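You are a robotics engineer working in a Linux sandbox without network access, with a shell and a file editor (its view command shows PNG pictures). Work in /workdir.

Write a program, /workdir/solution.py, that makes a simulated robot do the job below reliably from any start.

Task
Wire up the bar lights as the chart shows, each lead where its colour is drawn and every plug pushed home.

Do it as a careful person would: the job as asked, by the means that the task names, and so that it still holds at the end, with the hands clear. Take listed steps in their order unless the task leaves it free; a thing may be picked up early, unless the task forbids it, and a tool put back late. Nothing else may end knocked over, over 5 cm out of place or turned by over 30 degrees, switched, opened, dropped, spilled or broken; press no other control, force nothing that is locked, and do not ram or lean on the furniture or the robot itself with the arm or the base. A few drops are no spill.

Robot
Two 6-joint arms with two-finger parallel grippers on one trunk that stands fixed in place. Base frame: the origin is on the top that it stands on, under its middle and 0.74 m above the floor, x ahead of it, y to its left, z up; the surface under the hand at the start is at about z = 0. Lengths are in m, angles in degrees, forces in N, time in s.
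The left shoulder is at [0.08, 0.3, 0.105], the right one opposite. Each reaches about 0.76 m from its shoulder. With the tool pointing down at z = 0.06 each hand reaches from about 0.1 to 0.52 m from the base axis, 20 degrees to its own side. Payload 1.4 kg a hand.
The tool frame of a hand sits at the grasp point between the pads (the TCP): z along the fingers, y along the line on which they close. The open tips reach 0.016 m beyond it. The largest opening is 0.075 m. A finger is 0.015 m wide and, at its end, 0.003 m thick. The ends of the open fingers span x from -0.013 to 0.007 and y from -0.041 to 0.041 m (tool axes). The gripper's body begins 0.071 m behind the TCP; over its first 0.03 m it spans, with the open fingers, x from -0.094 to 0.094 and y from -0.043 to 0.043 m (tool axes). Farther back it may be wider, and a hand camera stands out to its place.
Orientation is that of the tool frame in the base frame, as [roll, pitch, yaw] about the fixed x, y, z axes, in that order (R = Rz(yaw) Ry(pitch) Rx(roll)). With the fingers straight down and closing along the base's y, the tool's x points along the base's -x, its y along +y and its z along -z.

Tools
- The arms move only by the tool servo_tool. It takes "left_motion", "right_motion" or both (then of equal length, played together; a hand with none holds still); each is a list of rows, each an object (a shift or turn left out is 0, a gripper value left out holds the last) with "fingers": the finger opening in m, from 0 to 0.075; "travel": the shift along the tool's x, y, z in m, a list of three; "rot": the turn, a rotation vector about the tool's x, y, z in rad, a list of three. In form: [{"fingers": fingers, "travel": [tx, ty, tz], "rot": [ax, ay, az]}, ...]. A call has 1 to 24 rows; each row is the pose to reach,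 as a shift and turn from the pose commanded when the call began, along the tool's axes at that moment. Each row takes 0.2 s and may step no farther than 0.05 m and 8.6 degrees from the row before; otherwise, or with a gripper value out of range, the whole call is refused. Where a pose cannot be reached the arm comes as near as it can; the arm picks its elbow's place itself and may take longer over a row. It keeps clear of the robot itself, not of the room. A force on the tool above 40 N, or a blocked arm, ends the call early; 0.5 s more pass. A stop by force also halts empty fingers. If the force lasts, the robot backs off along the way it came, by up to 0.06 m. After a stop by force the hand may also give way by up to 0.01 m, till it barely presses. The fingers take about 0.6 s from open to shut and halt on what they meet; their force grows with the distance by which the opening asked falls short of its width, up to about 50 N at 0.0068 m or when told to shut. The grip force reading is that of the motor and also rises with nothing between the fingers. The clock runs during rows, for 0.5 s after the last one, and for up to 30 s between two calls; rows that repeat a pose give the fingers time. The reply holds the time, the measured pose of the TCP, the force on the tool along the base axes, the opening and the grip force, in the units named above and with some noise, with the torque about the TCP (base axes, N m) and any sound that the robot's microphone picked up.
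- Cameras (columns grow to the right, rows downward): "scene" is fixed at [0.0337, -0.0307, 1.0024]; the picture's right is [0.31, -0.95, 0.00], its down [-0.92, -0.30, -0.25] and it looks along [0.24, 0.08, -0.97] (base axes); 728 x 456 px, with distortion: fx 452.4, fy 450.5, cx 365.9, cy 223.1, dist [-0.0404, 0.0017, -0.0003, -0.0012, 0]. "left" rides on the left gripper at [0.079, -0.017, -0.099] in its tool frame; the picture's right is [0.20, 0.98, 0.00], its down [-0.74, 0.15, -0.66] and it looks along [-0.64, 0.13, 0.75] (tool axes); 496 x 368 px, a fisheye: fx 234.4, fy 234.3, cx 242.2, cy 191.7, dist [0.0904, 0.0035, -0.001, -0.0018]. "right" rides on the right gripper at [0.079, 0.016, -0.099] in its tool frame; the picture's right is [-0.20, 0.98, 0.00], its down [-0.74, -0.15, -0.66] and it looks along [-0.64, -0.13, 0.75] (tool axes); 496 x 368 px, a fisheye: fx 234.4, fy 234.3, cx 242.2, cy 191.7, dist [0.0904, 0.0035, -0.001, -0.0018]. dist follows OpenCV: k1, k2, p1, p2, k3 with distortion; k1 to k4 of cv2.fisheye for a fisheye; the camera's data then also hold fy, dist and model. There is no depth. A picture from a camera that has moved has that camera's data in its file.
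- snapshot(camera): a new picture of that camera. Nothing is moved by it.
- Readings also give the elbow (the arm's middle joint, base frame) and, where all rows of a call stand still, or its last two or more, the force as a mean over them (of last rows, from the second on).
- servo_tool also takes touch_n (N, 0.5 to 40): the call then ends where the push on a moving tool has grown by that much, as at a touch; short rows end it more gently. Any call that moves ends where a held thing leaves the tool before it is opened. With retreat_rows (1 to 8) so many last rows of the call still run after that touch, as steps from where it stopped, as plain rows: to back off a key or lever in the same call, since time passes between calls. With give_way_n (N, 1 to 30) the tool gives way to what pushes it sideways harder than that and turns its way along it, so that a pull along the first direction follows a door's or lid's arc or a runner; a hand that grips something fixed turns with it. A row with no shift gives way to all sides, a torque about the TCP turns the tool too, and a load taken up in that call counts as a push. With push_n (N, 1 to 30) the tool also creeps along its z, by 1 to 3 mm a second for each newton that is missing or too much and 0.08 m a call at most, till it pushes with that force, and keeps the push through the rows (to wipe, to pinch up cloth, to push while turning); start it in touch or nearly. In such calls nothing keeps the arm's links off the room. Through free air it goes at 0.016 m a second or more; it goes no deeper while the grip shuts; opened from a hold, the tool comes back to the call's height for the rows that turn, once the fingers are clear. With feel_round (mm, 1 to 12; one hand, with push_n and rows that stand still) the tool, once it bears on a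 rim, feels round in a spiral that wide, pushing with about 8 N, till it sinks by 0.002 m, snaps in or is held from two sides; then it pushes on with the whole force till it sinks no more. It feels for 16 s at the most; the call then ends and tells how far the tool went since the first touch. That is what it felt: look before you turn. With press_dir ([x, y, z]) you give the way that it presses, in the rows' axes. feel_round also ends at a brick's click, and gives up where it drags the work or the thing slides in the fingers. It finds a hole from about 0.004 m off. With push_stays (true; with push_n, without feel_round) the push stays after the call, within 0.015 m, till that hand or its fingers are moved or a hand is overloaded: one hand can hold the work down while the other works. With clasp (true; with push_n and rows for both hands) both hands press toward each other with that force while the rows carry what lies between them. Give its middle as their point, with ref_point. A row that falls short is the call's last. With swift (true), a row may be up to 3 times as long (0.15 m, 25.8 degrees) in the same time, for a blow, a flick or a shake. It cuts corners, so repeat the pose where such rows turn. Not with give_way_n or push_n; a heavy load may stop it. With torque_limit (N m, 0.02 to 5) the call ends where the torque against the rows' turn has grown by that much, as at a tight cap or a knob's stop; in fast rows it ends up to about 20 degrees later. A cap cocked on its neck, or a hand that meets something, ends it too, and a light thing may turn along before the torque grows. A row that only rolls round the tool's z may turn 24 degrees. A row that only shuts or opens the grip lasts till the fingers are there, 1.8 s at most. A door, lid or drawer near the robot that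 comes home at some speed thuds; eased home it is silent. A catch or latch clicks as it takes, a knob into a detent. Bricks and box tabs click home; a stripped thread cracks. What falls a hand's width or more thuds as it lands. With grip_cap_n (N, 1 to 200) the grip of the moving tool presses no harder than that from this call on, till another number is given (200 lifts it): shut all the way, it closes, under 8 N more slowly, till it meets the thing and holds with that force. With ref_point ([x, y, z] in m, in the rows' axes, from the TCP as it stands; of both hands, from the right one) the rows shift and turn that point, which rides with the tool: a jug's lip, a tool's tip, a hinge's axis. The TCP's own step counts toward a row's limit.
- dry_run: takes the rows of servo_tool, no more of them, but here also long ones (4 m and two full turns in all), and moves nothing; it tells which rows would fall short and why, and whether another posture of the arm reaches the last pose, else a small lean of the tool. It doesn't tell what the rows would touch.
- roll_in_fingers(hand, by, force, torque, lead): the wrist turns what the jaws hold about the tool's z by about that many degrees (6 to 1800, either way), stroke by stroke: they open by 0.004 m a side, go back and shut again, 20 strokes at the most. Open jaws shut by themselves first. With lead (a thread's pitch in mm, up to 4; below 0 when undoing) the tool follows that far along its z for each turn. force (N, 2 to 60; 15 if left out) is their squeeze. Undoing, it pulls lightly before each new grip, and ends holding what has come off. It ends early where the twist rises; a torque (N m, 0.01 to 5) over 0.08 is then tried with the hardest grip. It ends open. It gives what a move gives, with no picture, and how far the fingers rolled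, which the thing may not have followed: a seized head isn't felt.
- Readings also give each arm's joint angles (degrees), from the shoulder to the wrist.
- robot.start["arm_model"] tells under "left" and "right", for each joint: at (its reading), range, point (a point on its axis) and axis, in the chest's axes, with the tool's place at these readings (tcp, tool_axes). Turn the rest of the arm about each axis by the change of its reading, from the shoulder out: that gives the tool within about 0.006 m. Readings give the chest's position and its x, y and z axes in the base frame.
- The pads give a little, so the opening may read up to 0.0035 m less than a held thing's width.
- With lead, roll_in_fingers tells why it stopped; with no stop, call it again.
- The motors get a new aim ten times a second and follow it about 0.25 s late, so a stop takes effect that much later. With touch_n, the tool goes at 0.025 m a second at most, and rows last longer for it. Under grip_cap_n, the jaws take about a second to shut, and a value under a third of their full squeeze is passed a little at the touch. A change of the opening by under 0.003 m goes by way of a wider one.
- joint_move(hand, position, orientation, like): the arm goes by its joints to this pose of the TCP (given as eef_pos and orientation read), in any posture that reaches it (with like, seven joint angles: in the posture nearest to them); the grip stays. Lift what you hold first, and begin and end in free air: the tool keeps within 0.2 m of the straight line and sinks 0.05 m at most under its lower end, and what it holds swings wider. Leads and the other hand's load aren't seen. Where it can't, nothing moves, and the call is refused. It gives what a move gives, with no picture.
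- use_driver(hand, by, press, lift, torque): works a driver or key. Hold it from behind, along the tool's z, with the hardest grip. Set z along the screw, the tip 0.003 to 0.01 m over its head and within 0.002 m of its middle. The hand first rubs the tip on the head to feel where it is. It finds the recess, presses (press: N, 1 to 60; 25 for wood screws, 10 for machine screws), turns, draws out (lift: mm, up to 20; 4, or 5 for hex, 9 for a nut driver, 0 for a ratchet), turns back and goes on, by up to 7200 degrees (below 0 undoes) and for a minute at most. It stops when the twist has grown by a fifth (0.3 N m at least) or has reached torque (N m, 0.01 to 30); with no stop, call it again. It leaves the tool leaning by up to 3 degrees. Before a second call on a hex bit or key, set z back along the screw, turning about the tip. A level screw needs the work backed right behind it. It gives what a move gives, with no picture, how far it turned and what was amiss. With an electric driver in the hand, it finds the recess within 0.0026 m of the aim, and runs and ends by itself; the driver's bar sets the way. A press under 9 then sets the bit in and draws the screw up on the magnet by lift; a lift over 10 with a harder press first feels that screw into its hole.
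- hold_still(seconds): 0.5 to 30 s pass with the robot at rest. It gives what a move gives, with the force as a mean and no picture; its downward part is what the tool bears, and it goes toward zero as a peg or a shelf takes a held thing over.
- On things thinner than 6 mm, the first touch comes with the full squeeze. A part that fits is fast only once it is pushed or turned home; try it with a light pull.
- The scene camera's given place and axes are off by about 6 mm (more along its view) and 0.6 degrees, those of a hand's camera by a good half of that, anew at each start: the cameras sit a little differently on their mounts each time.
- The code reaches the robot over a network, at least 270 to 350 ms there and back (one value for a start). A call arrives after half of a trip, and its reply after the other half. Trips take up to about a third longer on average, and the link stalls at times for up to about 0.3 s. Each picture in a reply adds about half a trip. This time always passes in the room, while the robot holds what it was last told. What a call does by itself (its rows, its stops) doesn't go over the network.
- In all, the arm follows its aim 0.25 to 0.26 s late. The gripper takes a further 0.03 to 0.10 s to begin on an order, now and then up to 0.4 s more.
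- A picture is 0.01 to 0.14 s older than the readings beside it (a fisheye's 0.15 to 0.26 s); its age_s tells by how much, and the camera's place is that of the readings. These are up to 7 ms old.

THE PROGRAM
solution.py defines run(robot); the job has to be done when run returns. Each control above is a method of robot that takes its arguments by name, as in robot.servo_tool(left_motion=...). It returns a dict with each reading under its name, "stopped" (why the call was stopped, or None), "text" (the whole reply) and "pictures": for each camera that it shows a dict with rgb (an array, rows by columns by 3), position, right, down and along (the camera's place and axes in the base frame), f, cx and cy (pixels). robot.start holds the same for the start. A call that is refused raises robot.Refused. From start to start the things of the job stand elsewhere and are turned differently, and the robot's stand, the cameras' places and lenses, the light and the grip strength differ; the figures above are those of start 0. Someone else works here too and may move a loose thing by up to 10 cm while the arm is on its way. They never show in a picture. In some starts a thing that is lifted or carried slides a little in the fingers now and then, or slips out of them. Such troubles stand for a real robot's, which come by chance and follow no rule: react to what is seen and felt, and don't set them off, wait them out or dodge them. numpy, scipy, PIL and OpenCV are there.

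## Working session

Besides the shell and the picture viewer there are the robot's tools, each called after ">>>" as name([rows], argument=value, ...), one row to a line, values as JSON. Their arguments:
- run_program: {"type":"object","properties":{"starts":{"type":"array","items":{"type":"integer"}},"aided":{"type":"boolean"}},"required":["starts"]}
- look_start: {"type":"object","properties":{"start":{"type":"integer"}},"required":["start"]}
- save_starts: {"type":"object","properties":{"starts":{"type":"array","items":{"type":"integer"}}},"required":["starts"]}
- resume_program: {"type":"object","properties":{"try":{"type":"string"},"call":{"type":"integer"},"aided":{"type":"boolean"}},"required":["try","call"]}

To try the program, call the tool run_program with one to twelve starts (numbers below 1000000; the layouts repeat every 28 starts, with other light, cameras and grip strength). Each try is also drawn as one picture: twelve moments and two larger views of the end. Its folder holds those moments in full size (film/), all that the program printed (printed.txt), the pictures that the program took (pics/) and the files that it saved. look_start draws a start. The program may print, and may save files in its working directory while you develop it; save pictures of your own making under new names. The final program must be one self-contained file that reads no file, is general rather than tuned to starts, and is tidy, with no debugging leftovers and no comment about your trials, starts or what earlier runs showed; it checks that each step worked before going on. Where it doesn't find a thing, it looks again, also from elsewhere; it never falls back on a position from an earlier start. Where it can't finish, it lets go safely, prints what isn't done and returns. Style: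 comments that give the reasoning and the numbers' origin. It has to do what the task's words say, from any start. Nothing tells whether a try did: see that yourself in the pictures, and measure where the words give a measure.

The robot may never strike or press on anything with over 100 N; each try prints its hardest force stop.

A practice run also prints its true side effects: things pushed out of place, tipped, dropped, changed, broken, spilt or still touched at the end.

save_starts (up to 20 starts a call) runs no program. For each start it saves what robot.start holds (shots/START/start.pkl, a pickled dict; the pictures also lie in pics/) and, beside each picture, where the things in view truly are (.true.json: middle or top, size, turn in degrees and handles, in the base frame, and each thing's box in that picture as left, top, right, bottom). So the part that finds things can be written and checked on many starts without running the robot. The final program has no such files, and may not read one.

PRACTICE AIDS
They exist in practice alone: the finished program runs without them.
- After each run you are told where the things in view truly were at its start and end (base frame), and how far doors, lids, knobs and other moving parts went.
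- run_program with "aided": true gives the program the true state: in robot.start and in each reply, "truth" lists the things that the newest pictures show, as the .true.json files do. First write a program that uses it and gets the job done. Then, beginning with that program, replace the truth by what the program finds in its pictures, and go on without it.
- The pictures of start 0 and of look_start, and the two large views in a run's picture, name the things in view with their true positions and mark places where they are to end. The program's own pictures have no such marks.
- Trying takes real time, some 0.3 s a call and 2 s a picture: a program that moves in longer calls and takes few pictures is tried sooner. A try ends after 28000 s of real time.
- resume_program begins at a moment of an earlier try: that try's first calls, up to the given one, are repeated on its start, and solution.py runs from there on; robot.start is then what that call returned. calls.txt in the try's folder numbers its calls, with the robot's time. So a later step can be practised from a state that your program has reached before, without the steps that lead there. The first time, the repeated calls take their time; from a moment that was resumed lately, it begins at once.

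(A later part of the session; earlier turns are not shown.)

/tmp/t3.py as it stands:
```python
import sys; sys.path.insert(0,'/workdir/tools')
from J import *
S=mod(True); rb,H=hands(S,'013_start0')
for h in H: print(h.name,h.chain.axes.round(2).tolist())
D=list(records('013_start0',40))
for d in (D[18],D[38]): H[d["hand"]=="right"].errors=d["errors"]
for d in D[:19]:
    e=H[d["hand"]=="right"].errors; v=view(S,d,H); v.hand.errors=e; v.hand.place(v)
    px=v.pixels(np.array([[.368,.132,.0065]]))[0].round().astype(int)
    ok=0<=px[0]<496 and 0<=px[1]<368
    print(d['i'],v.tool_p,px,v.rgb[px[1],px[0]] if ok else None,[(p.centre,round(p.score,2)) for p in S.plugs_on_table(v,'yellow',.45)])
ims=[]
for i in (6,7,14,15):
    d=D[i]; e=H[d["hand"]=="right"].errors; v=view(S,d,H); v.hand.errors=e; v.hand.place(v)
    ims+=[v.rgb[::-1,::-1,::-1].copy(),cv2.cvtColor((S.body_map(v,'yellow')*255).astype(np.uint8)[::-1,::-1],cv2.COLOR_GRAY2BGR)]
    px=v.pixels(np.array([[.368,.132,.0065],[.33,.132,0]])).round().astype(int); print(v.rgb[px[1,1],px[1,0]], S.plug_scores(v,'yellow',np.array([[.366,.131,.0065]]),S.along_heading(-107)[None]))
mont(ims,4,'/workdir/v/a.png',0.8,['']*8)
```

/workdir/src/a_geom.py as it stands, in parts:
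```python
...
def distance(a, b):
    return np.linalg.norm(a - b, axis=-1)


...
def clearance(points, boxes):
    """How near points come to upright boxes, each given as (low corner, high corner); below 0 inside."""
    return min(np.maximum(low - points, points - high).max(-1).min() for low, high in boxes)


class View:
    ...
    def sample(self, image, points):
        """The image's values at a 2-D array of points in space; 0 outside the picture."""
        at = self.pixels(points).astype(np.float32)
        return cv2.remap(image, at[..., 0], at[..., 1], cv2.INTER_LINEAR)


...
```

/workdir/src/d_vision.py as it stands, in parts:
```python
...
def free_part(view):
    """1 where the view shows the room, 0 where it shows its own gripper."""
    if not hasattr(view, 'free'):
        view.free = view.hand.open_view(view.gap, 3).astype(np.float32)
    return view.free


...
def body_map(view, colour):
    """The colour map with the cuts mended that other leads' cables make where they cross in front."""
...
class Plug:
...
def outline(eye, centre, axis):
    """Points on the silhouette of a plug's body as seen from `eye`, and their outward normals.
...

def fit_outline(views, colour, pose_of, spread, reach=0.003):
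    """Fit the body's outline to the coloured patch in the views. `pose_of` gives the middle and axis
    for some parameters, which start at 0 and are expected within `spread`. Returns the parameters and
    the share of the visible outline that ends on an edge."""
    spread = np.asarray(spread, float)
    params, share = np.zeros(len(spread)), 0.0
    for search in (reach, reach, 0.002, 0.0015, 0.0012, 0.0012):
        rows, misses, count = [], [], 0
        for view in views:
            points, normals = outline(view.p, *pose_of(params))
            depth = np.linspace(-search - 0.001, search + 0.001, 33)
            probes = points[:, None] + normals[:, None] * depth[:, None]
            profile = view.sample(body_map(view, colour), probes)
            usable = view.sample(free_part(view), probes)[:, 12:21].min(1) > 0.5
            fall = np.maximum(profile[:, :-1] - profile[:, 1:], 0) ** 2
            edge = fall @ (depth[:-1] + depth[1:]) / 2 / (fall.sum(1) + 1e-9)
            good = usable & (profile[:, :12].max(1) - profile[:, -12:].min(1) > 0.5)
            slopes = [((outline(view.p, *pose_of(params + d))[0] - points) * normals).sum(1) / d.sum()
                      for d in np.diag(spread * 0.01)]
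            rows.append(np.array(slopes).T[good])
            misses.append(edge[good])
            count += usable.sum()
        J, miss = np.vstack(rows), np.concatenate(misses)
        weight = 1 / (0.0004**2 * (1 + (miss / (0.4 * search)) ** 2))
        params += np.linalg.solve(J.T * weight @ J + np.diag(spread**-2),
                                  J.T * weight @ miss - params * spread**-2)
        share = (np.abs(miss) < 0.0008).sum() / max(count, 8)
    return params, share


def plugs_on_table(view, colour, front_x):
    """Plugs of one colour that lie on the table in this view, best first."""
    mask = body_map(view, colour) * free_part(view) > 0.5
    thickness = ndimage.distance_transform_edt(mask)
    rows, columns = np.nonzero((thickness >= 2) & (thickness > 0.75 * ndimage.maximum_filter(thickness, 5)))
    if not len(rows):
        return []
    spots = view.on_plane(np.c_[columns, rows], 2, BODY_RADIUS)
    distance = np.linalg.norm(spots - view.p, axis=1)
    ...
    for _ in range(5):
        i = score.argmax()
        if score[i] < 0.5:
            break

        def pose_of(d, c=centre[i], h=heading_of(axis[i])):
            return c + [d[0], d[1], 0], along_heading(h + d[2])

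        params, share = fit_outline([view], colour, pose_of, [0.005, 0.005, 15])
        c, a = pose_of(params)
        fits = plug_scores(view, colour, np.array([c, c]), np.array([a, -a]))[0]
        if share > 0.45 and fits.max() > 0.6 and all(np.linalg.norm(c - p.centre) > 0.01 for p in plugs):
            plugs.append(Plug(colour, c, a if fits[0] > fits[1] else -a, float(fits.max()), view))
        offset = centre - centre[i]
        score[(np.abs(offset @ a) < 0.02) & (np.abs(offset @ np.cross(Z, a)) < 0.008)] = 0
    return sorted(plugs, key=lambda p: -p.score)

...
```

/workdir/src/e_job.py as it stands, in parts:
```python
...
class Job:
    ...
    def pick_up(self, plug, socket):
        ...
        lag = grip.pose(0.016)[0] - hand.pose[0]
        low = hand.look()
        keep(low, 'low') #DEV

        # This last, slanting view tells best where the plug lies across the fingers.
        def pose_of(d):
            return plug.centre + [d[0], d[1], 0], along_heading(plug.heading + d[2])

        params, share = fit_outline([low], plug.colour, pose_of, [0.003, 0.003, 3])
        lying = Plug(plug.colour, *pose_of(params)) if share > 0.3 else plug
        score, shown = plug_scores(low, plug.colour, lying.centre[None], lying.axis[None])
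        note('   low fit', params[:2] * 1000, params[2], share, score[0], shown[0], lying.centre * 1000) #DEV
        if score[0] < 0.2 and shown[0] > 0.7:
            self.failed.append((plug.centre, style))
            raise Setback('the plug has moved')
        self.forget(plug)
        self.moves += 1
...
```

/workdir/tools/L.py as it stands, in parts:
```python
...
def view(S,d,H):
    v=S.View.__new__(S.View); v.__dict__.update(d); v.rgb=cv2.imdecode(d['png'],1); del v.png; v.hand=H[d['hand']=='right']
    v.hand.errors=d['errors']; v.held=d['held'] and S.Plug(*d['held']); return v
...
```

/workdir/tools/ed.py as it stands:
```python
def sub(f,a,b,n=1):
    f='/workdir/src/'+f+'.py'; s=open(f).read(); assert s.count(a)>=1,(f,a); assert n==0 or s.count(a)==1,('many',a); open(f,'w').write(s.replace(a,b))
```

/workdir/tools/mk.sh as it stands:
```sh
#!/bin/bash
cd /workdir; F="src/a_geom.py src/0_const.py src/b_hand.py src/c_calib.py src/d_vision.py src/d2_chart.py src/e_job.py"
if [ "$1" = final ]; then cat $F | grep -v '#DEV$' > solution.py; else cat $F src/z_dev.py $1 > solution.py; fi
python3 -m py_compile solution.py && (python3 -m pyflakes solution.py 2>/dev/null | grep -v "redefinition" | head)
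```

View /workdir/v/a.png

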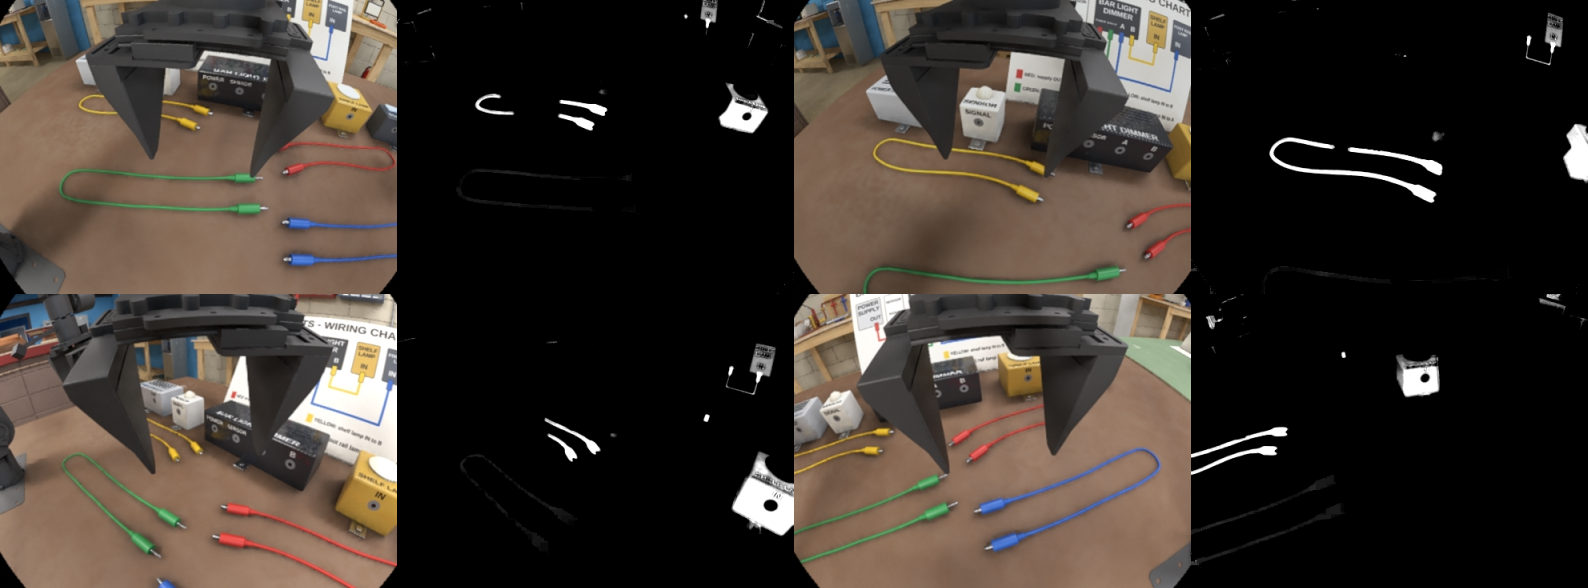

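```bash
cd /workdir; PYTHONPATH=tools python3 - <<'E'
from ed import sub
s=open('/workdir/src/d_vision.py').read()
a=s.index('def fit_outline('); b=s.index('def plugs_on_table(')
s=s[:a]+'''def fit_outline(view, colour, pose_of, spread):
    """Fit the body's outline to the coloured patch in a view. `pose_of` gives the middle and axis for
    some parameters, which start at 0 and are expected within `spread`. Returns the parameters and the
    share of the visible outline that ends on an edge."""
    spread = np.asarray(spread, float)
    params, share = np.zeros(len(spread)), 0.0
    pixel = distance(pose_of(params)[0], view.p) / view.focal[0]
    for search in np.maximum([0.003, 0.003, 0.002, 0.0015, 0.0012, 0.0012], 2 * pixel):
        points, normals = outline(view.p, *pose_of(params))
        depth = np.linspace(-search - 0.001, search + 0.001, 33)
        probes = points[:, None] + normals[:, None] * depth[:, None]
        profile = view.sample(body_map(view, colour), probes)
        usable = view.sample(free_part(view), probes)[:, 12:21].min(1) > 0.5
        fall = np.maximum(profile[:, :-1] - profile[:, 1:], 0) ** 2
        edge = fall @ (depth[:-1] + depth[1:]) / 2 / (fall.sum(1) + 1e-9)
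        good = usable & (profile[:, :12].max(1) - profile[:, -12:].min(1) > 0.5)
        slopes = [((outline(view.p, *pose_of(params + d))[0] - points) * normals).sum(1) / d.sum()
                  for d in np.diag(spread * 0.01)]
        J, miss = np.array(slopes).T[good], edge[good]
        weight = 1 / (0.0004**2 * (1 + (miss / (0.4 * search)) ** 2))
        params += np.linalg.solve(J.T * weight @ J + np.diag(spread**-2),
                                  J.T * weight @ miss - params * spread**-2)
        share = (np.abs(miss) < max(0.0008, 1.3 * pixel)).sum() / max(usable.sum(), 8)
    return params, share


'''+s[b:]
s=s.replace('fit_outline([view],','fit_outline(view,')
open('/workdir/src/d_vision.py','w').write(s)
sub('e_job','fit_outline([low],','fit_outline(low,')
E
python3 /tmp/t3.py | cut -c1-220 | head -22; python3 /tmp/t2.py | cut -c1-250 | tail -38
```

```text
left [[0.0, 0.0, -1.0], [0.01, 1.0, 0.0], [0.01, 1.0, 0.0], [0.01, 1.0, 0.0], [1.0, -0.01, -0.04], [0.04, 0.0, 1.0]]
right [[0.0, 0.0, 1.0], [-0.01, 1.0, 0.0], [-0.01, 1.0, 0.0], [-0.01, 1.0, 0.0], [-1.0, -0.01, 0.02], [-0.02, 0.01, -1.0]]
0 [0.3605 0.2993 0.1651] [94 -3] None [(array([0.4118, 0.1199, 0.0065]), 0.88)]
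1 [0.4131 0.0768 0.2076] [ 468 -150] None []
2 [0.3273 0.0436 0.1646] [340  68] [212 175  53] [(array([0.3681, 0.1339, 0.0065]), 0.88), (array([0.415 , 0.1222, 0.0065]), 0.81), (array([ 0.4536, -0.1496,  0.0065]), 0.69)]
3 [ 0.3941 -0.0036  0.134 ] [445 117] [212 177  48] [(array([0.3685, 0.1351, 0.0065]), 0.88), (array([0.4144, 0.1242, 0.0065]), 0.8)]
4 [ 0.3746 -0.0752  0.1032] [480 209] [225 188  60] [(array([0.3689, 0.1351, 0.0065]), 0.88), (array([0.4144, 0.1229, 0.0065]), 0.82)]
5 [0.2963 0.0426 0.1405] [373  64] [226 190  68] [(array([0.368 , 0.1324, 0.0065]), 0.93), (array([0.4114, 0.1201, 0.0065]), 0.85), (array([ 0.4608, -0.2205,  0.0065]), 0.61)]
6 [0.2173 0.0728 0.132 ] [260 213] [224 184  58] [(array([0.3682, 0.1323, 0.0065]), 0.88), (array([0.4109, 0.1194, 0.0065]), 0.81), (array([ 0.4628, -0.2085,  0.0065]), 0.64)]
7 [0.329  0.167  0.1305] [204 126] [210 183  80] [(array([0.3678, 0.1312, 0.0065]), 0.91)]
8 [0.381  0.3007 0.1048] [51 15] [217 181  68] [(array([0.4118, 0.1191, 0.0065]), 0.9)]
9 [ 0.3596 -0.2985  0.1704] [555  12] None [(array([ 0.4546, -0.2022,  0.0065]), 0.75), (array([ 0.4543, -0.1488,  0.0065]), 0.72)]
10 [ 0.4062 -0.0742  0.2191] [ 460 -154] None []
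11 [ 0.3256 -0.0394  0.1688] [384   0] [223 181  53] [(array([0.4154, 0.1238, 0.0065]), 0.75)]
12 [0.394  0.011  0.1412] [304 -42] None [(array([0.4147, 0.122 , 0.0065]), 0.84), (array([ 0.4544, -0.1495,  0.0065]), 0.73)]
13 [0.3709 0.0827 0.1126] [227  31] [235 191  59] [(array([0.3679, 0.1337, 0.0065]), 0.91)]
14 [ 0.2945 -0.037   0.1441] [279 166] [243 200  68] [(array([0.3699, 0.1371, 0.0065]), 0.82), (array([0.4171, 0.1249, 0.0065]), 0.78), (array([ 0.455 , -0.2018,  0.0065]), 0.74), (array([ 0.4547, -0.1479,  0.0065]), 0.7
15 [ 0.217  -0.0673  0.1318] [397 172] [234 191  56] [(array([0.3687, 0.1363, 0.0065]), 0.85), (array([0.4112, 0.1234, 0.0065]), 0.8), (array([ 0.453 , -0.1491,  0.0065]), 0.72)]
16 [ 0.3289 -0.1635  0.1322] [482  92] [255 219  71] [(array([ 0.4641, -0.2149,  0.0065]), 0.76), (array([0.3685, 0.1338, 0.0065]), 0.75), (array([ 0.4531, -0.1478,  0.0065]), 0.74), (array([0.4126, 0.1271, 0.0065]), 0.7
17 [ 0.3785 -0.3     0.1107] [592  37] None [(array([ 0.4539, -0.2017,  0.0065]), 0.74)]
18 [0.368  0.1469 0.0771] [258  94] [226 190  74] [(array([0.3652, 0.1276, 0.0065]), 0.94), (array([0.4104, 0.1162, 0.0065]), 0.94)]
[124  96  78] (array([0.8114], dtype=float32), array([1.], dtype=float32))
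   loose r(317,-51,121|0.78) r(356,-28,121|0.75) y(368,132,-106|0.67) g(282,22,-77|0.70) g(237,11,-77|0.70) y(412,119,-108|0.63) b(183,-59,96|0.71) b(230,-55,95|0.70)
  grip right [-0.005, 35.0, 0.0, 0.0, 0.021] 0.7
red [ 0.3168 -0.0512  0.0065] socket 3 from the left (red) 0.12431073188781738 0.16519427299499512
  spot [0.33   0.06   0.0065] -15.0 39.241655316943024 0.38
0.1709442138671875
  grip right [-0.005, 35.0, 0.0, 0.0, 0.03] 0.1
red [ 0.3565 -0.0276  0.0065] socket 3 from the left (red) 0.11298084259033203 0.13559770584106445
  spot [0.33   0.06   0.0065] -15.0 39.2094718353796 0.36
0.17645907402038574
  grip left [-0.005, 35.0, 0.0, 0.0, 0.03] 0.1
green [0.2824 0.022  0.0065] socket 2 from the left (green) 0.1419229507446289 0.17901277542114258
  spot [0.33   0.06   0.0065] -75.0 -75.84905446727737 0.2
0.19643211364746094
  grip left [-0.005, 35.0, 0.0, 0.0, 0.03] 0.1
green [0.2371 0.0109 0.0065] socket 2 from the left (green) 0.14122247695922852 0.18771648406982422
  spot [0.27   0.08   0.0065] -75.0 -75.71632280976334 0.23
0.1871931552886963
  grip right [-0.005, 35.0, 0.0, 0.0, 0.03] 0.1
blue [ 0.1833 -0.0587  0.0065] socket 8 from the left (blue) 0.1729731559753418 0.2115039825439453
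  spot [ 0.27   -0.1     0.0065] 90.0 92.25176080247319 0.25
0.1479172706604004
  grip right [-0.005, 35.0, 0.0, 0.0, 0.03] 0.1
blue [ 0.2296 -0.0546  0.0065] socket 8 from the left (blue) 0.13853883743286133 0.1765117645263672
  spot [ 0.27   -0.1     0.0065] 90.0 91.89563116393272 0.22
0.10378551483154297
  grip left [-0.005, 35.0, 0.0, 0.0, 0.021] 0.92
yellow [0.368  0.1324 0.0065] socket 6 from the left (yellow) 0.10756349563598633 0.12880849838256836
  spot [0.33   0.08   0.0065] -105.0 -105.33336660419681 0.21
0.10303640365600586
  grip left [-0.005, 35.0, 12.0, 18.0, 0.03] 0.59
yellow [0.4118 0.1191 0.0065] socket 6 from the left (yellow) 0.10246133804321289 0.13413000106811523
  spot [0.33   0.08   0.0065] -105.0 -106.21444718248131 0.24
0.1191244125366211
(-0.005, 35, 0, 0, 0.03) 0.0 [np.float64(0.007), np.float64(0.008), np.float64(0.019)] [array([ 30.,  34.,  87.,  62.,  54., -91.]), array([ 30.,  31.,  78.,  75.,  54., -91.])]
(-0.005, 35, 0, -18, 0.03) 0.0 [np.float64(0.029), np.float64(0.033), np.float64(0.044)] [array([ 31.,  27.,  99.,  45.,  56., -69.]), array([ 31.,  23.,  90.,  58.,  56., -69.])]
(-0.005, 20, 0, 0, 0.03) 0.0 [np.float64(0.023), np.float64(0.023), np.float64(0.037)] [array([ 37.,  33.,  86.,  62.,  69., -84.]), array([ 37.,  31.,  75.,  75.,  69., -84.])]
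(-0.005, 6, 0, 0, 0.03) 0.0 [np.float64(0.033), np.float64(0.035), np.float64(0.053)] [array([ 43.,  36.,  82.,  64.,  83., -78.]), array([ 43.,  33.,  72.,  77.,  83., -78.])]
(-0.005, 20, 0, 180, 0.03) 0.0 [np.float64(0.034), np.float64(0.046), np.float64(0.06)] [array([ 43.,  37.,  80.,  71., 108., 102.]), array([ 43.,  35.,  69.,  84., 108., 102.])]
```

```bash
cd /workdir; PYTHONPATH=tools python3 - <<'E'
from ed import sub
sub('e_job','''                    if clearance(plug.centre, self.devices) > 0.003
''','''                    if clearance(np.linspace(plug.centre, view.p, 40), self.devices) > 0.001
                    and clearance(plug.centre, self.devices) > 0.004
''')
sub('z_dev','LIMIT=[2000,600]','LIMIT=[1800,560]')
E
tools/mk.sh; rm -rf runs/*/pics
```

```text
(no output)
```

>>> run_program(starts=[0,14,1,4,9,11], aided=true)

```text
start 0: the program crashed; ended at 893 s after 562 calls; force stops 1, the hardest at 40 N; side effects: none; picture: runs/015_start0/film.png
truly, at the start (base frame, m): red lead middle [0.38, -0.183, 0.002]; red plug middle [0.317, -0.052, 0.007], turned -176.0 degrees; red plug middle [0.356, -0.028, 0.007], turned 95.0 degrees; green lead middle [0.226, 0.167, 0.002]; green plug middle [0.238, 0.012, 0.007], turned -180.0 degrees; green plug middle [0.283, 0.022, 0.007], turned 18.0 degrees; yellow lead middle [0.393, 0.276, 0.002]; yellow plug middle [0.368, 0.132, 0.007], turned 150.0 degrees; yellow plug middle [0.413, 0.12, 0.007], turned 112.0 degrees; blue lead middle [0.221, -0.208, 0.002]; blue plug middle [0.184, -0.058, 0.007], turned 177.0 degrees; blue plug middle [0.23, -0.054, 0.007], turned 12.0 degrees; wiring chart middle [0.678, 0.002, 0.133], turned -89.0 degrees
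truly, at the end (base frame, m): red lead middle [0.273, 0.113, 0.009]; red plug middle [0.328, -0.02, 0.013], turned 55.0 degrees; red plug middle [0.435, 0.108, 0.039], turned -2.0 degrees; green lead middle [0.181, 0.193, 0.002]; green plug middle [0.217, 0.013, 0.007], turned 26.0 degrees; green plug middle [0.33, 0.142, 0.007], turned 51.0 degrees; yellow lead middle [0.307, -0.095, 0.016]; yellow plug middle [0.435, -0.175, 0.039], turned 104.0 degrees; yellow plug middle [0.435, -0.048, 0.041], turned 87.0 degrees; blue lead middle [0.309, -0.147, 0.014]; blue plug middle [0.436, 0.004, 0.04], turned 78.0 degrees; blue plug middle [0.436, -0.3, 0.04], turned 76.0 degrees; wiring chart middle [0.678, 0.002, 0.133], turned -89.0 degrees
Trying again: the plug isn't where it was.
Traceback (most recent call last):
  File "solution.py", line 1656, in run
    try: _run(_Spy(robot))
         ~~~~^^^^^^^^^^^^^
  File "solution.py", line 1611, in run
    job.wire_up()
    ~~~~~~~~~~~^^
  File "solution.py", line 1598, in wire_up
    if not self.step():
           ~~~~~~~~~^^
  File "solution.py", line 1587, in step
    self.next_plug(colours)
    ~~~~~~~~~~~~~~^^^^^^^^^
  File "solution.py", line 1554, in next_plug
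    hand, lay = self.pick_up(plug, None if aside else socket)
                ~~~~~~~~~~~~^^^^^^^^^^^^^^^^^^^^^^^^^^^^^^^^^
  File "solution.py", line 1259, in pick_up
    low = hand.look()
  File "solution.py", line 283, in look
    view = View(self.robot.snapshot(camera=self.name)['pictures'][self.name])
                ~~~~~~~~~~~~~~~~~~~^^^^^^^^^^^^^^^^^^
  File "solution.py", line 1644, in snapshot
    if time.time()-T0>LIMIT[0] or NC[0]>LIMIT[1]: raise RuntimeError('dev cut-off')
                                                  ^^^^^^^^^^^^^^^^^^^^^^^^^^^^^^^^^
RuntimeError: dev cut-off

start 14: the program ran to its end; ended at 492 s after 302 calls; force stops 0; side effects: none; picture: runs/015_start14/film.png
truly, at the start (base frame, m): red lead middle [0.396, -0.268, 0.002]; red plug middle [0.363, -0.126, 0.007], turned 172.0 degrees; red plug middle [0.406, -0.111, 0.007], turned 82.0 degrees; green lead middle [0.198, 0.179, 0.002]; green plug middle [0.196, 0.023, 0.007], turned 175.0 degrees; green plug middle [0.242, 0.029, 0.007], turned 12.0 degrees; yellow lead middle [0.338, 0.161, 0.002]; yellow plug middle [0.342, 0.007, 0.007], turned -175.0 degrees; yellow plug middle [0.387, 0.015, 0.007], turned 47.0 degrees; blue lead middle [0.191, -0.319, 0.002]; blue plug middle [0.2, -0.166, 0.007], turned 160.0 degrees; blue plug middle [0.245, -0.175, 0.007], turned -5.0 degrees; wiring chart middle [0.669, -0.065, 0.133], turned -89.0 degrees
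truly, at the end (base frame, m): red lead middle [0.33, 0.121, 0.017]; red plug middle [0.435, 0.24, 0.039], turned 84.0 degrees; red plug middle [0.436, 0.008, 0.04], turned 86.0 degrees; green lead middle [0.29, 0.048, 0.016]; green plug middle [0.438, -0.044, 0.039], turned -113.0 degrees; green plug middle [0.438, 0.125, 0.04], turned 107.0 degrees; yellow lead middle [0.297, -0.202, 0.014]; yellow plug middle [0.436, -0.148, 0.039], turned -166.0 degrees; yellow plug middle [0.435, -0.275, 0.039], turned 96.0 degrees; blue lead middle [0.306, -0.249, 0.017]; blue plug middle [0.436, -0.096, 0.04], turned -84.0 degrees; blue plug middle [0.436, -0.4, 0.04], turned 83.0 degrees

start 1: the program crashed; ended at 227 s after 136 calls; force stops 0; side effects: bl yellow lead is still touched; picture: runs/015_start1/film.png
truly, at the start (base frame, m): red lead middle [0.381, -0.338, 0.002]; red plug middle [0.395, -0.209, 0.007], turned 172.0 degrees; red plug middle [0.438, -0.194, 0.007], turned 37.0 degrees; green lead middle [0.34, 0.149, 0.002]; green plug middle [0.237, 0.031, 0.007], turned 139.0 degrees; green plug middle [0.274, 0.01, 0.007], turned -5.0 degrees; yellow lead middle [0.328, 0.079, 0.006]; yellow plug middle [0.278, -0.058, 0.007], turned -41.0 degrees; yellow plug middle [0.294, -0.074, 0.007], turned -16.0 degrees; blue lead middle [0.189, -0.283, 0.002]; blue plug middle [0.201, -0.13, 0.007], turned 159.0 degrees; blue plug middle [0.246, -0.14, 0.007], turned -6.0 degrees; wiring chart middle [0.675, -0.17, 0.133], turned -84.0 degrees
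truly, at the end (base frame, m): red lead middle [0.344, 0.105, 0.017]; red plug middle [0.435, 0.239, 0.039], turned 87.0 degrees; red plug middle [0.435, 0.008, 0.039], turned 47.0 degrees; green lead middle [0.333, 0.143, 0.002]; green plug middle [0.238, 0.029, 0.007], turned -32.0 degrees; green plug middle [0.253, 0.005, 0.007], turned 134.0 degrees; yellow lead middle [0.275, -0.034, 0.028]; yellow plug middle [0.435, -0.148, 0.039], turned -59.0 degrees; yellow plug middle [0.309, 0.03, 0.059], turned -54.0 degrees; blue lead middle [0.185, -0.279, 0.002]; blue plug middle [0.201, -0.13, 0.007], turned 161.0 degrees; blue plug middle [0.233, -0.131, 0.007], turned -16.0 degrees; wiring chart middle [0.675, -0.17, 0.133], turned -84.0 degrees
Traceback (most recent call last):
  File "solution.py", line 1656, in run
    try: _run(_Spy(robot))
         ~~~~^^^^^^^^^^^^^
  File "solution.py", line 1611, in run
    job.wire_up()
    ~~~~~~~~~~~^^
  File "solution.py", line 1598, in wire_up
    if not self.step():
           ~~~~~~~~~^^
  File "solution.py", line 1587, in step
    self.next_plug(colours)
    ~~~~~~~~~~~~~~^^^^^^^^^
  File "solution.py", line 1557, in next_plug
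    plug = self.lay_down(hand, lay, socket)
  File "solution.py", line 1368, in lay_down
    spot, p, R = self.choose_spot(hand, lay, socket)
                 ~~~~~~~~~~~~~~~~^^^^^^^^^^^^^^^^^^^
  File "solution.py", line 1345, in choose_spot
    costs = (distance(centres, lay.centre) + 0.5 * distance(centres, socket.place) + np.min(awkward, axis=0)
                                                                                     ~~~~~~^^^^^^^^^^^^^^^^^
ValueError: zero-size array to reduction operation minimum which has no identity

start 4: the program crashed; ended at 187 s after 113 calls; force stops 0; side effects: bl blue lead b is still touched; bl red lead is still touched; picture: runs/015_start4/film.png
truly, at the start (base frame, m): red lead middle [0.306, -0.095, 0.004]; red plug middle [0.267, 0.051, 0.007], turned 114.0 degrees; red plug middle [0.313, 0.054, 0.007], turned 61.0 degrees; green lead middle [0.235, 0.362, 0.002]; green plug middle [0.261, 0.208, 0.007], turned -175.0 degrees; green plug middle [0.305, 0.223, 0.007], turned 23.0 degrees; yellow lead middle [0.395, 0.247, 0.002]; yellow plug middle [0.369, 0.105, 0.007], turned 149.0 degrees; yellow plug middle [0.413, 0.091, 0.007], turned 111.0 degrees; blue lead middle [0.357, -0.162, 0.002]; blue plug middle [0.275, -0.032, 0.007], turned -162.0 degrees; blue plug middle [0.317, -0.013, 0.007], turned 31.0 degrees; wiring chart middle [0.673, 0.029, 0.133], turned -88.0 degrees
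truly, at the end (base frame, m): red lead middle [0.306, -0.094, 0.017]; red plug middle [0.267, 0.051, 0.007], turned 6.0 degrees; red plug middle [0.311, 0.038, 0.017], turned -105.0 degrees; green lead middle [0.235, 0.362, 0.002]; green plug middle [0.261, 0.208, 0.007], turned -180.0 degrees; green plug middle [0.305, 0.223, 0.007], turned 23.0 degrees; yellow lead middle [0.314, -0.111, 0.02]; yellow plug middle [0.435, -0.175, 0.039], turned 123.0 degrees; yellow plug middle [0.436, -0.048, 0.039], turned 94.0 degrees; blue lead middle [0.355, -0.157, 0.011]; blue plug middle [0.275, -0.032, 0.007], turned -167.0 degrees; blue plug middle [0.314, -0.015, 0.062], turned 22.0 degrees; wiring chart middle [0.673, 0.029, 0.133], turned -88.0 degrees
Traceback (most recent call last):
  File "solution.py", line 1656, in run
    try: _run(_Spy(robot))
         ~~~~^^^^^^^^^^^^^
  File "solution.py", line 1611, in run
    job.wire_up()
    ~~~~~~~~~~~^^
  File "solution.py", line 1598, in wire_up
    if not self.step():
           ~~~~~~~~~^^
  File "solution.py", line 1587, in step
    self.next_plug(colours)
    ~~~~~~~~~~~~~~^^^^^^^^^
  File "solution.py", line 1557, in next_plug
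    plug = self.lay_down(hand, lay, socket)
  File "solution.py", line 1368, in lay_down
    spot, p, R = self.choose_spot(hand, lay, socket)
                 ~~~~~~~~~~~~~~~~^^^^^^^^^^^^^^^^^^^
  File "solution.py", line 1345, in choose_spot
    costs = (distance(centres, lay.centre) + 0.5 * distance(centres, socket.place) + np.min(awkward, axis=0)
                                                                                     ~~~~~~^^^^^^^^^^^^^^^^^
ValueError: zero-size array to reduction operation minimum which has no identity

start 9: the program crashed; ended at 683 s after 398 calls; force stops 3, the hardest at 40 N; side effects: bl blue lead b is still touched; picture: runs/015_start9/film.png
truly, at the start (base frame, m): red lead middle [0.367, -0.239, 0.002]; red plug middle [0.413, -0.094, 0.007], turned 65.0 degrees; red plug middle [0.455, -0.112, 0.007], turned -20.0 degrees; green lead middle [0.311, 0.148, 0.002]; green plug middle [0.31, 0.002, 0.007], turned 34.0 degrees; green plug middle [0.356, -0.005, 0.007], turned 0.0 degrees; yellow lead middle [0.325, 0.328, 0.002]; yellow plug middle [0.332, 0.174, 0.007], turned 116.0 degrees; yellow plug middle [0.377, 0.183, 0.007], turned 158.0 degrees; blue lead middle [0.28, -0.106, 0.002]; blue plug middle [0.19, 0.018, 0.007], turned -171.0 degrees; blue plug middle [0.231, 0.039, 0.007], turned 38.0 degrees; wiring chart middle [0.681, 0.012, 0.133], turned -87.0 degrees
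truly, at the end (base frame, m): red lead middle [0.289, 0.135, 0.01]; red plug middle [0.414, 0.217, 0.006], turned 88.0 degrees; red plug middle [0.243, -0.053, 0.01], turned -141.0 degrees; green lead middle [0.373, 0.101, 0.024]; green plug middle [0.438, 0.056, 0.04], turned -90.0 degrees; green plug middle [0.438, 0.225, 0.04], turned 90.0 degrees; yellow lead middle [0.31, -0.053, 0.013]; yellow plug middle [0.436, -0.175, 0.04], turned 90.0 degrees; yellow plug middle [0.435, -0.048, 0.039], turned 121.0 degrees; blue lead middle [0.251, -0.108, 0.015]; blue plug middle [0.118, -0.026, 0.007], turned 60.0 degrees; blue plug middle [0.17, 0.015, 0.061], turned 49.0 degrees
Trying again: the plug isn't where it was.
Trying again: the plug isn't where it was.
Trying again: the fingers landed on something.
Trying again: the fingers landed on something.
Trying again: the fingers didn't close on the plug alone.
Traceback (most recent call last):
  File "solution.py", line 1656, in run
    try: _run(_Spy(robot))
         ~~~~^^^^^^^^^^^^^
  File "solution.py", line 1611, in run
    job.wire_up()
    ~~~~~~~~~~~^^
  File "solution.py", line 1598, in wire_up
    if not self.step():
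           ~~~~~~~~~^^
  File "solution.py", line 1587, in step
    self.next_plug(colours)
    ~~~~~~~~~~~~~~^^^^^^^^^
  File "solution.py", line 1557, in next_plug
    plug = self.lay_down(hand, lay, socket)
  File "solution.py", line 1368, in lay_down
    spot, p, R = self.choose_spot(hand, lay, socket)
                 ~~~~~~~~~~~~~~~~^^^^^^^^^^^^^^^^^^^
  File "solution.py", line 1345, in choose_spot
    costs = (distance(centres, lay.centre) + 0.5 * distance(centres, socket.place) + np.min(awkward, axis=0)
                                                                                     ~~~~~~^^^^^^^^^^^^^^^^^
ValueError: zero-size array to reduction operation minimum which has no identity

start 11: the program crashed; ended at 963 s after 562 calls; force stops 3, the hardest at 40 N; side effects: none; picture: runs/015_start11/film.png
truly, at the start (base frame, m): red lead middle [0.39, -0.145, 0.003]; red plug middle [0.335, -0.005, 0.007], turned -125.0 degrees; red plug middle [0.376, 0.01, 0.007], turned -178.0 degrees; green lead middle [0.274, 0.304, 0.002]; green plug middle [0.208, 0.163, 0.007], turned 151.0 degrees; green plug middle [0.252, 0.15, 0.007], turned -12.0 degrees; yellow lead middle [0.398, 0.344, 0.002]; yellow plug middle [0.378, 0.22, 0.007], turned 113.0 degrees; yellow plug middle [0.413, 0.191, 0.007], turned 127.0 degrees; blue lead middle [0.34, -0.073, 0.004]; blue plug middle [0.24, 0.044, 0.007], turned 33.0 degrees; blue plug middle [0.279, 0.068, 0.007], turned 33.0 degrees; wiring chart middle [0.685, 0.142, 0.133], turned -91.0 degrees
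truly, at the end (base frame, m): red lead middle [0.304, 0.244, 0.011]; red plug middle [0.435, 0.389, 0.039], turned 75.0 degrees; red plug middle [0.435, 0.158, 0.039], turned 81.0 degrees; green lead middle [0.267, 0.195, 0.009]; green plug middle [0.238, 0.099, 0.007], turned -78.0 degrees; green plug middle [0.438, 0.106, 0.04], turned -88.0 degrees; yellow lead middle [0.333, 0.255, 0.011]; yellow plug middle [0.413, 0.185, 0.008], turned 69.0 degrees; yellow plug middle [0.339, 0.083, 0.009], turned 137.0 degrees; blue lead middle [0.364, -0.102, 0.015]; blue plug middle [0.436, 0.053, 0.04], turned -83.0 degrees; blue plug middle [0.436, -0.25, 0.04], turned -89.0 degrees; rinser star middle [0.28, -0.81, 0.008], turned -78.0 degrees; wiring chart middle [0.685, 0.142, 0.133], turned -91.0 degrees
Trying again: the plug isn't where it was.
Trying again: the plug isn't where it was.
Traceback (most recent call last):
  File "solution.py", line 1656, in run
    try: _run(_Spy(robot))
         ~~~~^^^^^^^^^^^^^
  File "solution.py", line 1611, in run
    job.wire_up()
    ~~~~~~~~~~~^^
  File "solution.py", line 1598, in wire_up
    if not self.step():
           ~~~~~~~~~^^
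  File "solution.py", line 1587, in step
    self.next_plug(colours)
    ~~~~~~~~~~~~~~^^^^^^^^^
  File "solution.py", line 1557, in next_plug
    plug = self.lay_down(hand, lay, socket)
  File "solution.py", line 1379, in lay_down
    plug = self.look_again(hand, spot, 0.05)
  File "solution.py", line 1163, in look_again
    return nearest([p for p in self.look(hand).plugs if p.colour == plug.colour], plug.centre, reach)
                               ~~~~~~~~~^^^^^^
  File "solution.py", line 1099, in look
    view = hand.look()
  File "solution.py", line 283, in look
    view = View(self.robot.snapshot(camera=self.name)['pictures'][self.name])
                ~~~~~~~~~~~~~~~~~~~^^^^^^^^^^^^^^^^^^
  File "solution.py", line 1644, in snapshot
    if time.time()-T0>LIMIT[0] or NC[0]>LIMIT[1]: raise RuntimeError('dev cut-off')
                                                  ^^^^^^^^^^^^^^^^^^^^^^^^^^^^^^^^^
RuntimeError: dev cut-off
```

```bash
cd /workdir; cat > tools/ev.sh <<'E'
#!/bin/bash
# short event view of a log
grep -E "^==|^\*\*|^!!|survey|grip|spot|held |6N|push |pulled|standing|stopped|reach|END|crossed \[np.True_, np.True_|hold " /workdir/runs/$1/log.txt | sed 's/np\.//g; s/ from the left//; s/the commanded pose is now the measured one//' | cut -c1-${2:-130}
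E
chmod +x tools/ev.sh; tools/ev.sh 015_start14 | awk 'NR<=200' | grep -v "grip\|spot"; grep END runs/015*/log.txt; grep -h ^survey runs/015*/log.txt | cut -c1-230
```

```text
survey 0.851 [[449.0, 240.0, 40.0], [451.0, 126.0, 39.0], [450.0, 9.0, 39.0], [452.0, -43.0, 38.0], [451.0, -95.0, 39.0], [451.0, 
== socket 6 (yellow) try 0 plug [0.386 0.017 0.006] -79.622 aside
   hold [ 1.8  0.  -0. ] 35.308 table -0.927
== socket 3 (red) try 0 plug [ 0.406 -0.111  0.006] 109.681 
   hold [ 1.6  0.  -1.8] 31.105 table -0.826
   held True [ 0.288 -0.    -0.765] 36.95
    6N [-5.7  1.6 -0.8] [-9.5 -2.2  0.6] False
    6N [-5.6  1.7 -1. ] [-8.1  0.7  1.2] False
    push 17 [ 1.247  1.142 -0.81 ] [-0.7 -0.1  0.4] True [-0.542  0.041  0.107]
   standing out red 0.95 -0.123 [ 0.123  0.478 -0.001] 0.767
** IN socket 3 (red)
== socket 1 (red) try 0 plug [ 0.388 -0.046  0.006] 26.748 
   hold [2.1 0.  0.1] 34.958 table -0.837
   held True [0.106 0.    0.42 ] 38.668
    6N [-11.7   2.2   1.1] [-9.4 -5.6 -1.3] False
    push 17 [-1.3 -1.3  1.7] [ -6.3 -10.2  -2.9] True [ 0.784 -0.751 -0.257]
   standing out red 0.96 -1.226 [0.226 0.706 0.02 ] 0.9
** IN socket 1 (red)
== socket 6 (yellow) try 1 plug [ 0.343 -0.008  0.006] -56.267 
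   hold [1.252 0.    0.053] 34.877 table -0.557
   held True [ 1.416 -0.     0.319] 35.808
    6N [-12.2  -0.6  -1.9] [-4.  -3.5  0.8] False
    push 17 [-2.9  1.3 -1.2] [ 6.  -8.4  0.7] True [-0.787 -1.156  0.131]
      ** call 129 214.2 ["left hand out of reach, approached as far as the arm can: row 3 (row 3: the arm can't take that pose fro
   standing out yellow 0.64 -4.108 [ 2.1 -2.   0.1] 0.5
** IN socket 6 (yellow)
== socket 7 (yellow) try 0 plug [ 0.305 -0.055  0.006] -87.152 
   hold [30.2  0.  11.1] 19.7 table -0.346
   hold [-0.447  0.    -0.122] 35.196 table 0.342
   held True [-0.393  0.     0.589] 38.054
    6N [-14.5  -2.   -0.2] [-1.7 -8.5  1.2] False
    push 17 [-5.6  0.3  1.4] [-5.6 10.9 -2.6] True [-1.196 -0.651  0.333]
   standing out yellow 0.58 -2.158 [2.2 0.4 0. ] 0.3
** IN socket 7 (yellow)
== socket 8 (blue) try 0 plug [ 0.246 -0.176  0.006] 77.849 
   hold [ 4.8  0.  -0. ] 34.966 table -0.203
   crossed [True_, True_] 1
   held True [5.3 0.  0.5] 36.565
    6N [-8.2 -3.  -0.6] [-8.   1.2  0.4] False
    push 17 [-1.9 -3.2  0.2] [ 3.4 -2.2 -1.6] True [ 0.053 -0.258  0.047]
   standing out blue 0.85 -1.166 [1.2 1.7 0. ] 0.8
** IN socket 8 (blue)
== socket 5 (blue) try 0 plug [ 0.201 -0.162  0.006] 78.213 
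   hold [23.   0.  18.9] 6.265 table 0.053
   hold [ 1.269  0.    -0.045] 35.225 table -0.365
   held True [1.068 0.    0.589] 37.997
    6N [-8.3  1.4 -1.1] [-8.8 -0.4  0.5] False
    push 17 [-1.184 -0.218 -0.329] [ 1.1 -0.2 -1.1] True [ 0.269 -0.098  0.049]
   standing out blue 0.9 -0.51 [1.5 0.2 0. ] 0.633
** IN socket 5 (blue)
== socket 2 (green) try 0 plug [0.242 0.035 0.006] -83.229 
   hold [ 1.323  0.    -0.037] 34.949 table -0.093
   held True [ 2.8 -0.   1.1] 38.058
    6N [-11.8  -1.7  -1.1] [-4.4 -0.3  1.2] False
    push 17 [ 0.375  0.005 -0.4  ] [ 1.3  0.2 -4.1] False [ 0.18  -0.149 -0.226]
    push 22 [-1.6  0.2 -0.3] [ 0.9 -1.   0.9] True [-0.312 -0.294 -0.199]
   standing out green 0.96 0.467 [ 0.533 -0.622  0.008] 0.867
** IN socket 2 (green)
== socket 4 (green) try 0 plug [0.198 0.025 0.006] -82.542 
   hold [ 0.883  0.    -0.061] 34.975 table 0.054
   held True [ 2.9 -0.   0.9] 36.936
    6N [-13.1  -2.1  -1.1] [-3.4 -2.5  0.4] False
    push 17 [-2.1 -0.4  0.3] [-2.8  4.3 -3.1] True [-0.185 -0.522 -0.013]
   standing out green 0.89 -1.345 [1.345 0.113 0.031] 0.4
** IN socket 4 (green)
== inspect
   standing out red 0.91 0.136 [0.864 0.304 0.016] 0.867
   standing out green 0.95 -0.067 [ 0.067 -0.296 -0.004] 0.867
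   standing out red 0.86 0.232 [-0.2  1.6  0. ] 0.733
   standing out green 0.79 0.391 [ 0.609  0.874 -0.002] 0.567
   standing out blue 0.88 -1.083 [ 1.083 -0.836  0.011] 0.6
   standing out yellow 0.88 -0.631 [ 0.631 -0.764  0.022] 0.6
   standing out yellow 0.57 -0.24 [1.24  0.296 0.017] 0.333
   standing out blue 0.88 -1.308 [0.3 1.6 0. ] 0.8
END real 589.071 cpu 53.202
runs/015_start0/log.txt:END real 1056.354 cpu 96.381
runs/015_start1/log.txt:END real 323.357 cpu 38.968
runs/015_start11/log.txt:END real 1162.944 cpu 131.047
runs/015_start14/log.txt:END real 589.071 cpu 53.202
runs/015_start4/log.txt:END real 232.075 cpu 34.71
runs/015_start9/log.txt:END real 921.246 cpu 85.599
survey 0.896 [[449.0, 339.0, 40.0], [450.0, 224.0, 39.0], [450.0, 107.0, 39.0], [450.0, 55.0, 40.0], [448.0, 3.0, 41.0], [449.0, -49.0, 40.0], [449.0, -175.0, 40.0], [449.0, -300.0, 40.0]] ('red', 'green', 'red', 'green', 'blue', 
survey 0.857 [[446.0, 240.0, 40.0], [447.0, 127.0, 39.0], [448.0, 10.0, 39.0], [450.0, -42.0, 38.0], [450.0, -95.0, 38.0], [449.0, -147.0, 38.0], [448.0, -275.0, 39.0], [448.0, -400.0, 40.0]] ('red', 'green', 'red', 'green', 'blue
survey 0.858 None None
survey 0.84 [[450.0, 389.0, 38.0], [448.0, 274.0, 41.0], [449.0, 157.0, 41.0], [449.0, 105.0, 41.0], [449.0, 53.0, 41.0], [449.0, 1.0, 40.0], [449.0, -125.0, 40.0], [448.0, -250.0, 40.0]] ('red', 'green', 'red', 'green', 'blue', '
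survey 0.851 [[449.0, 240.0, 40.0], [451.0, 126.0, 39.0], [450.0, 9.0, 39.0], [452.0, -43.0, 38.0], [451.0, -95.0, 39.0], [451.0, -147.0, 38.0], [450.0, -274.0, 39.0], [450.0, -400.0, 39.0]] ('red', 'green', 'red', 'green', 'blue'
survey 0.876 [[449.0, 339.0, 40.0], [448.0, 224.0, 40.0], [450.0, 107.0, 40.0], [450.0, 55.0, 40.0], [449.0, 4.0, 40.0], [449.0, -48.0, 40.0], [450.0, -175.0, 40.0], [448.0, -299.0, 40.0]] ('red', 'green', 'red', 'green', 'blue', 
survey 0.891 [[448.0, 340.0, 40.0], [448.0, 225.0, 40.0], [449.0, 108.0, 40.0], [449.0, 56.0, 39.0], [448.0, 4.0, 41.0], [449.0, -48.0, 39.0], [450.0, -175.0, 38.0], [449.0, -301.0, 39.0]] ('red', 'green', 'red', 'green', 'blue', 
```

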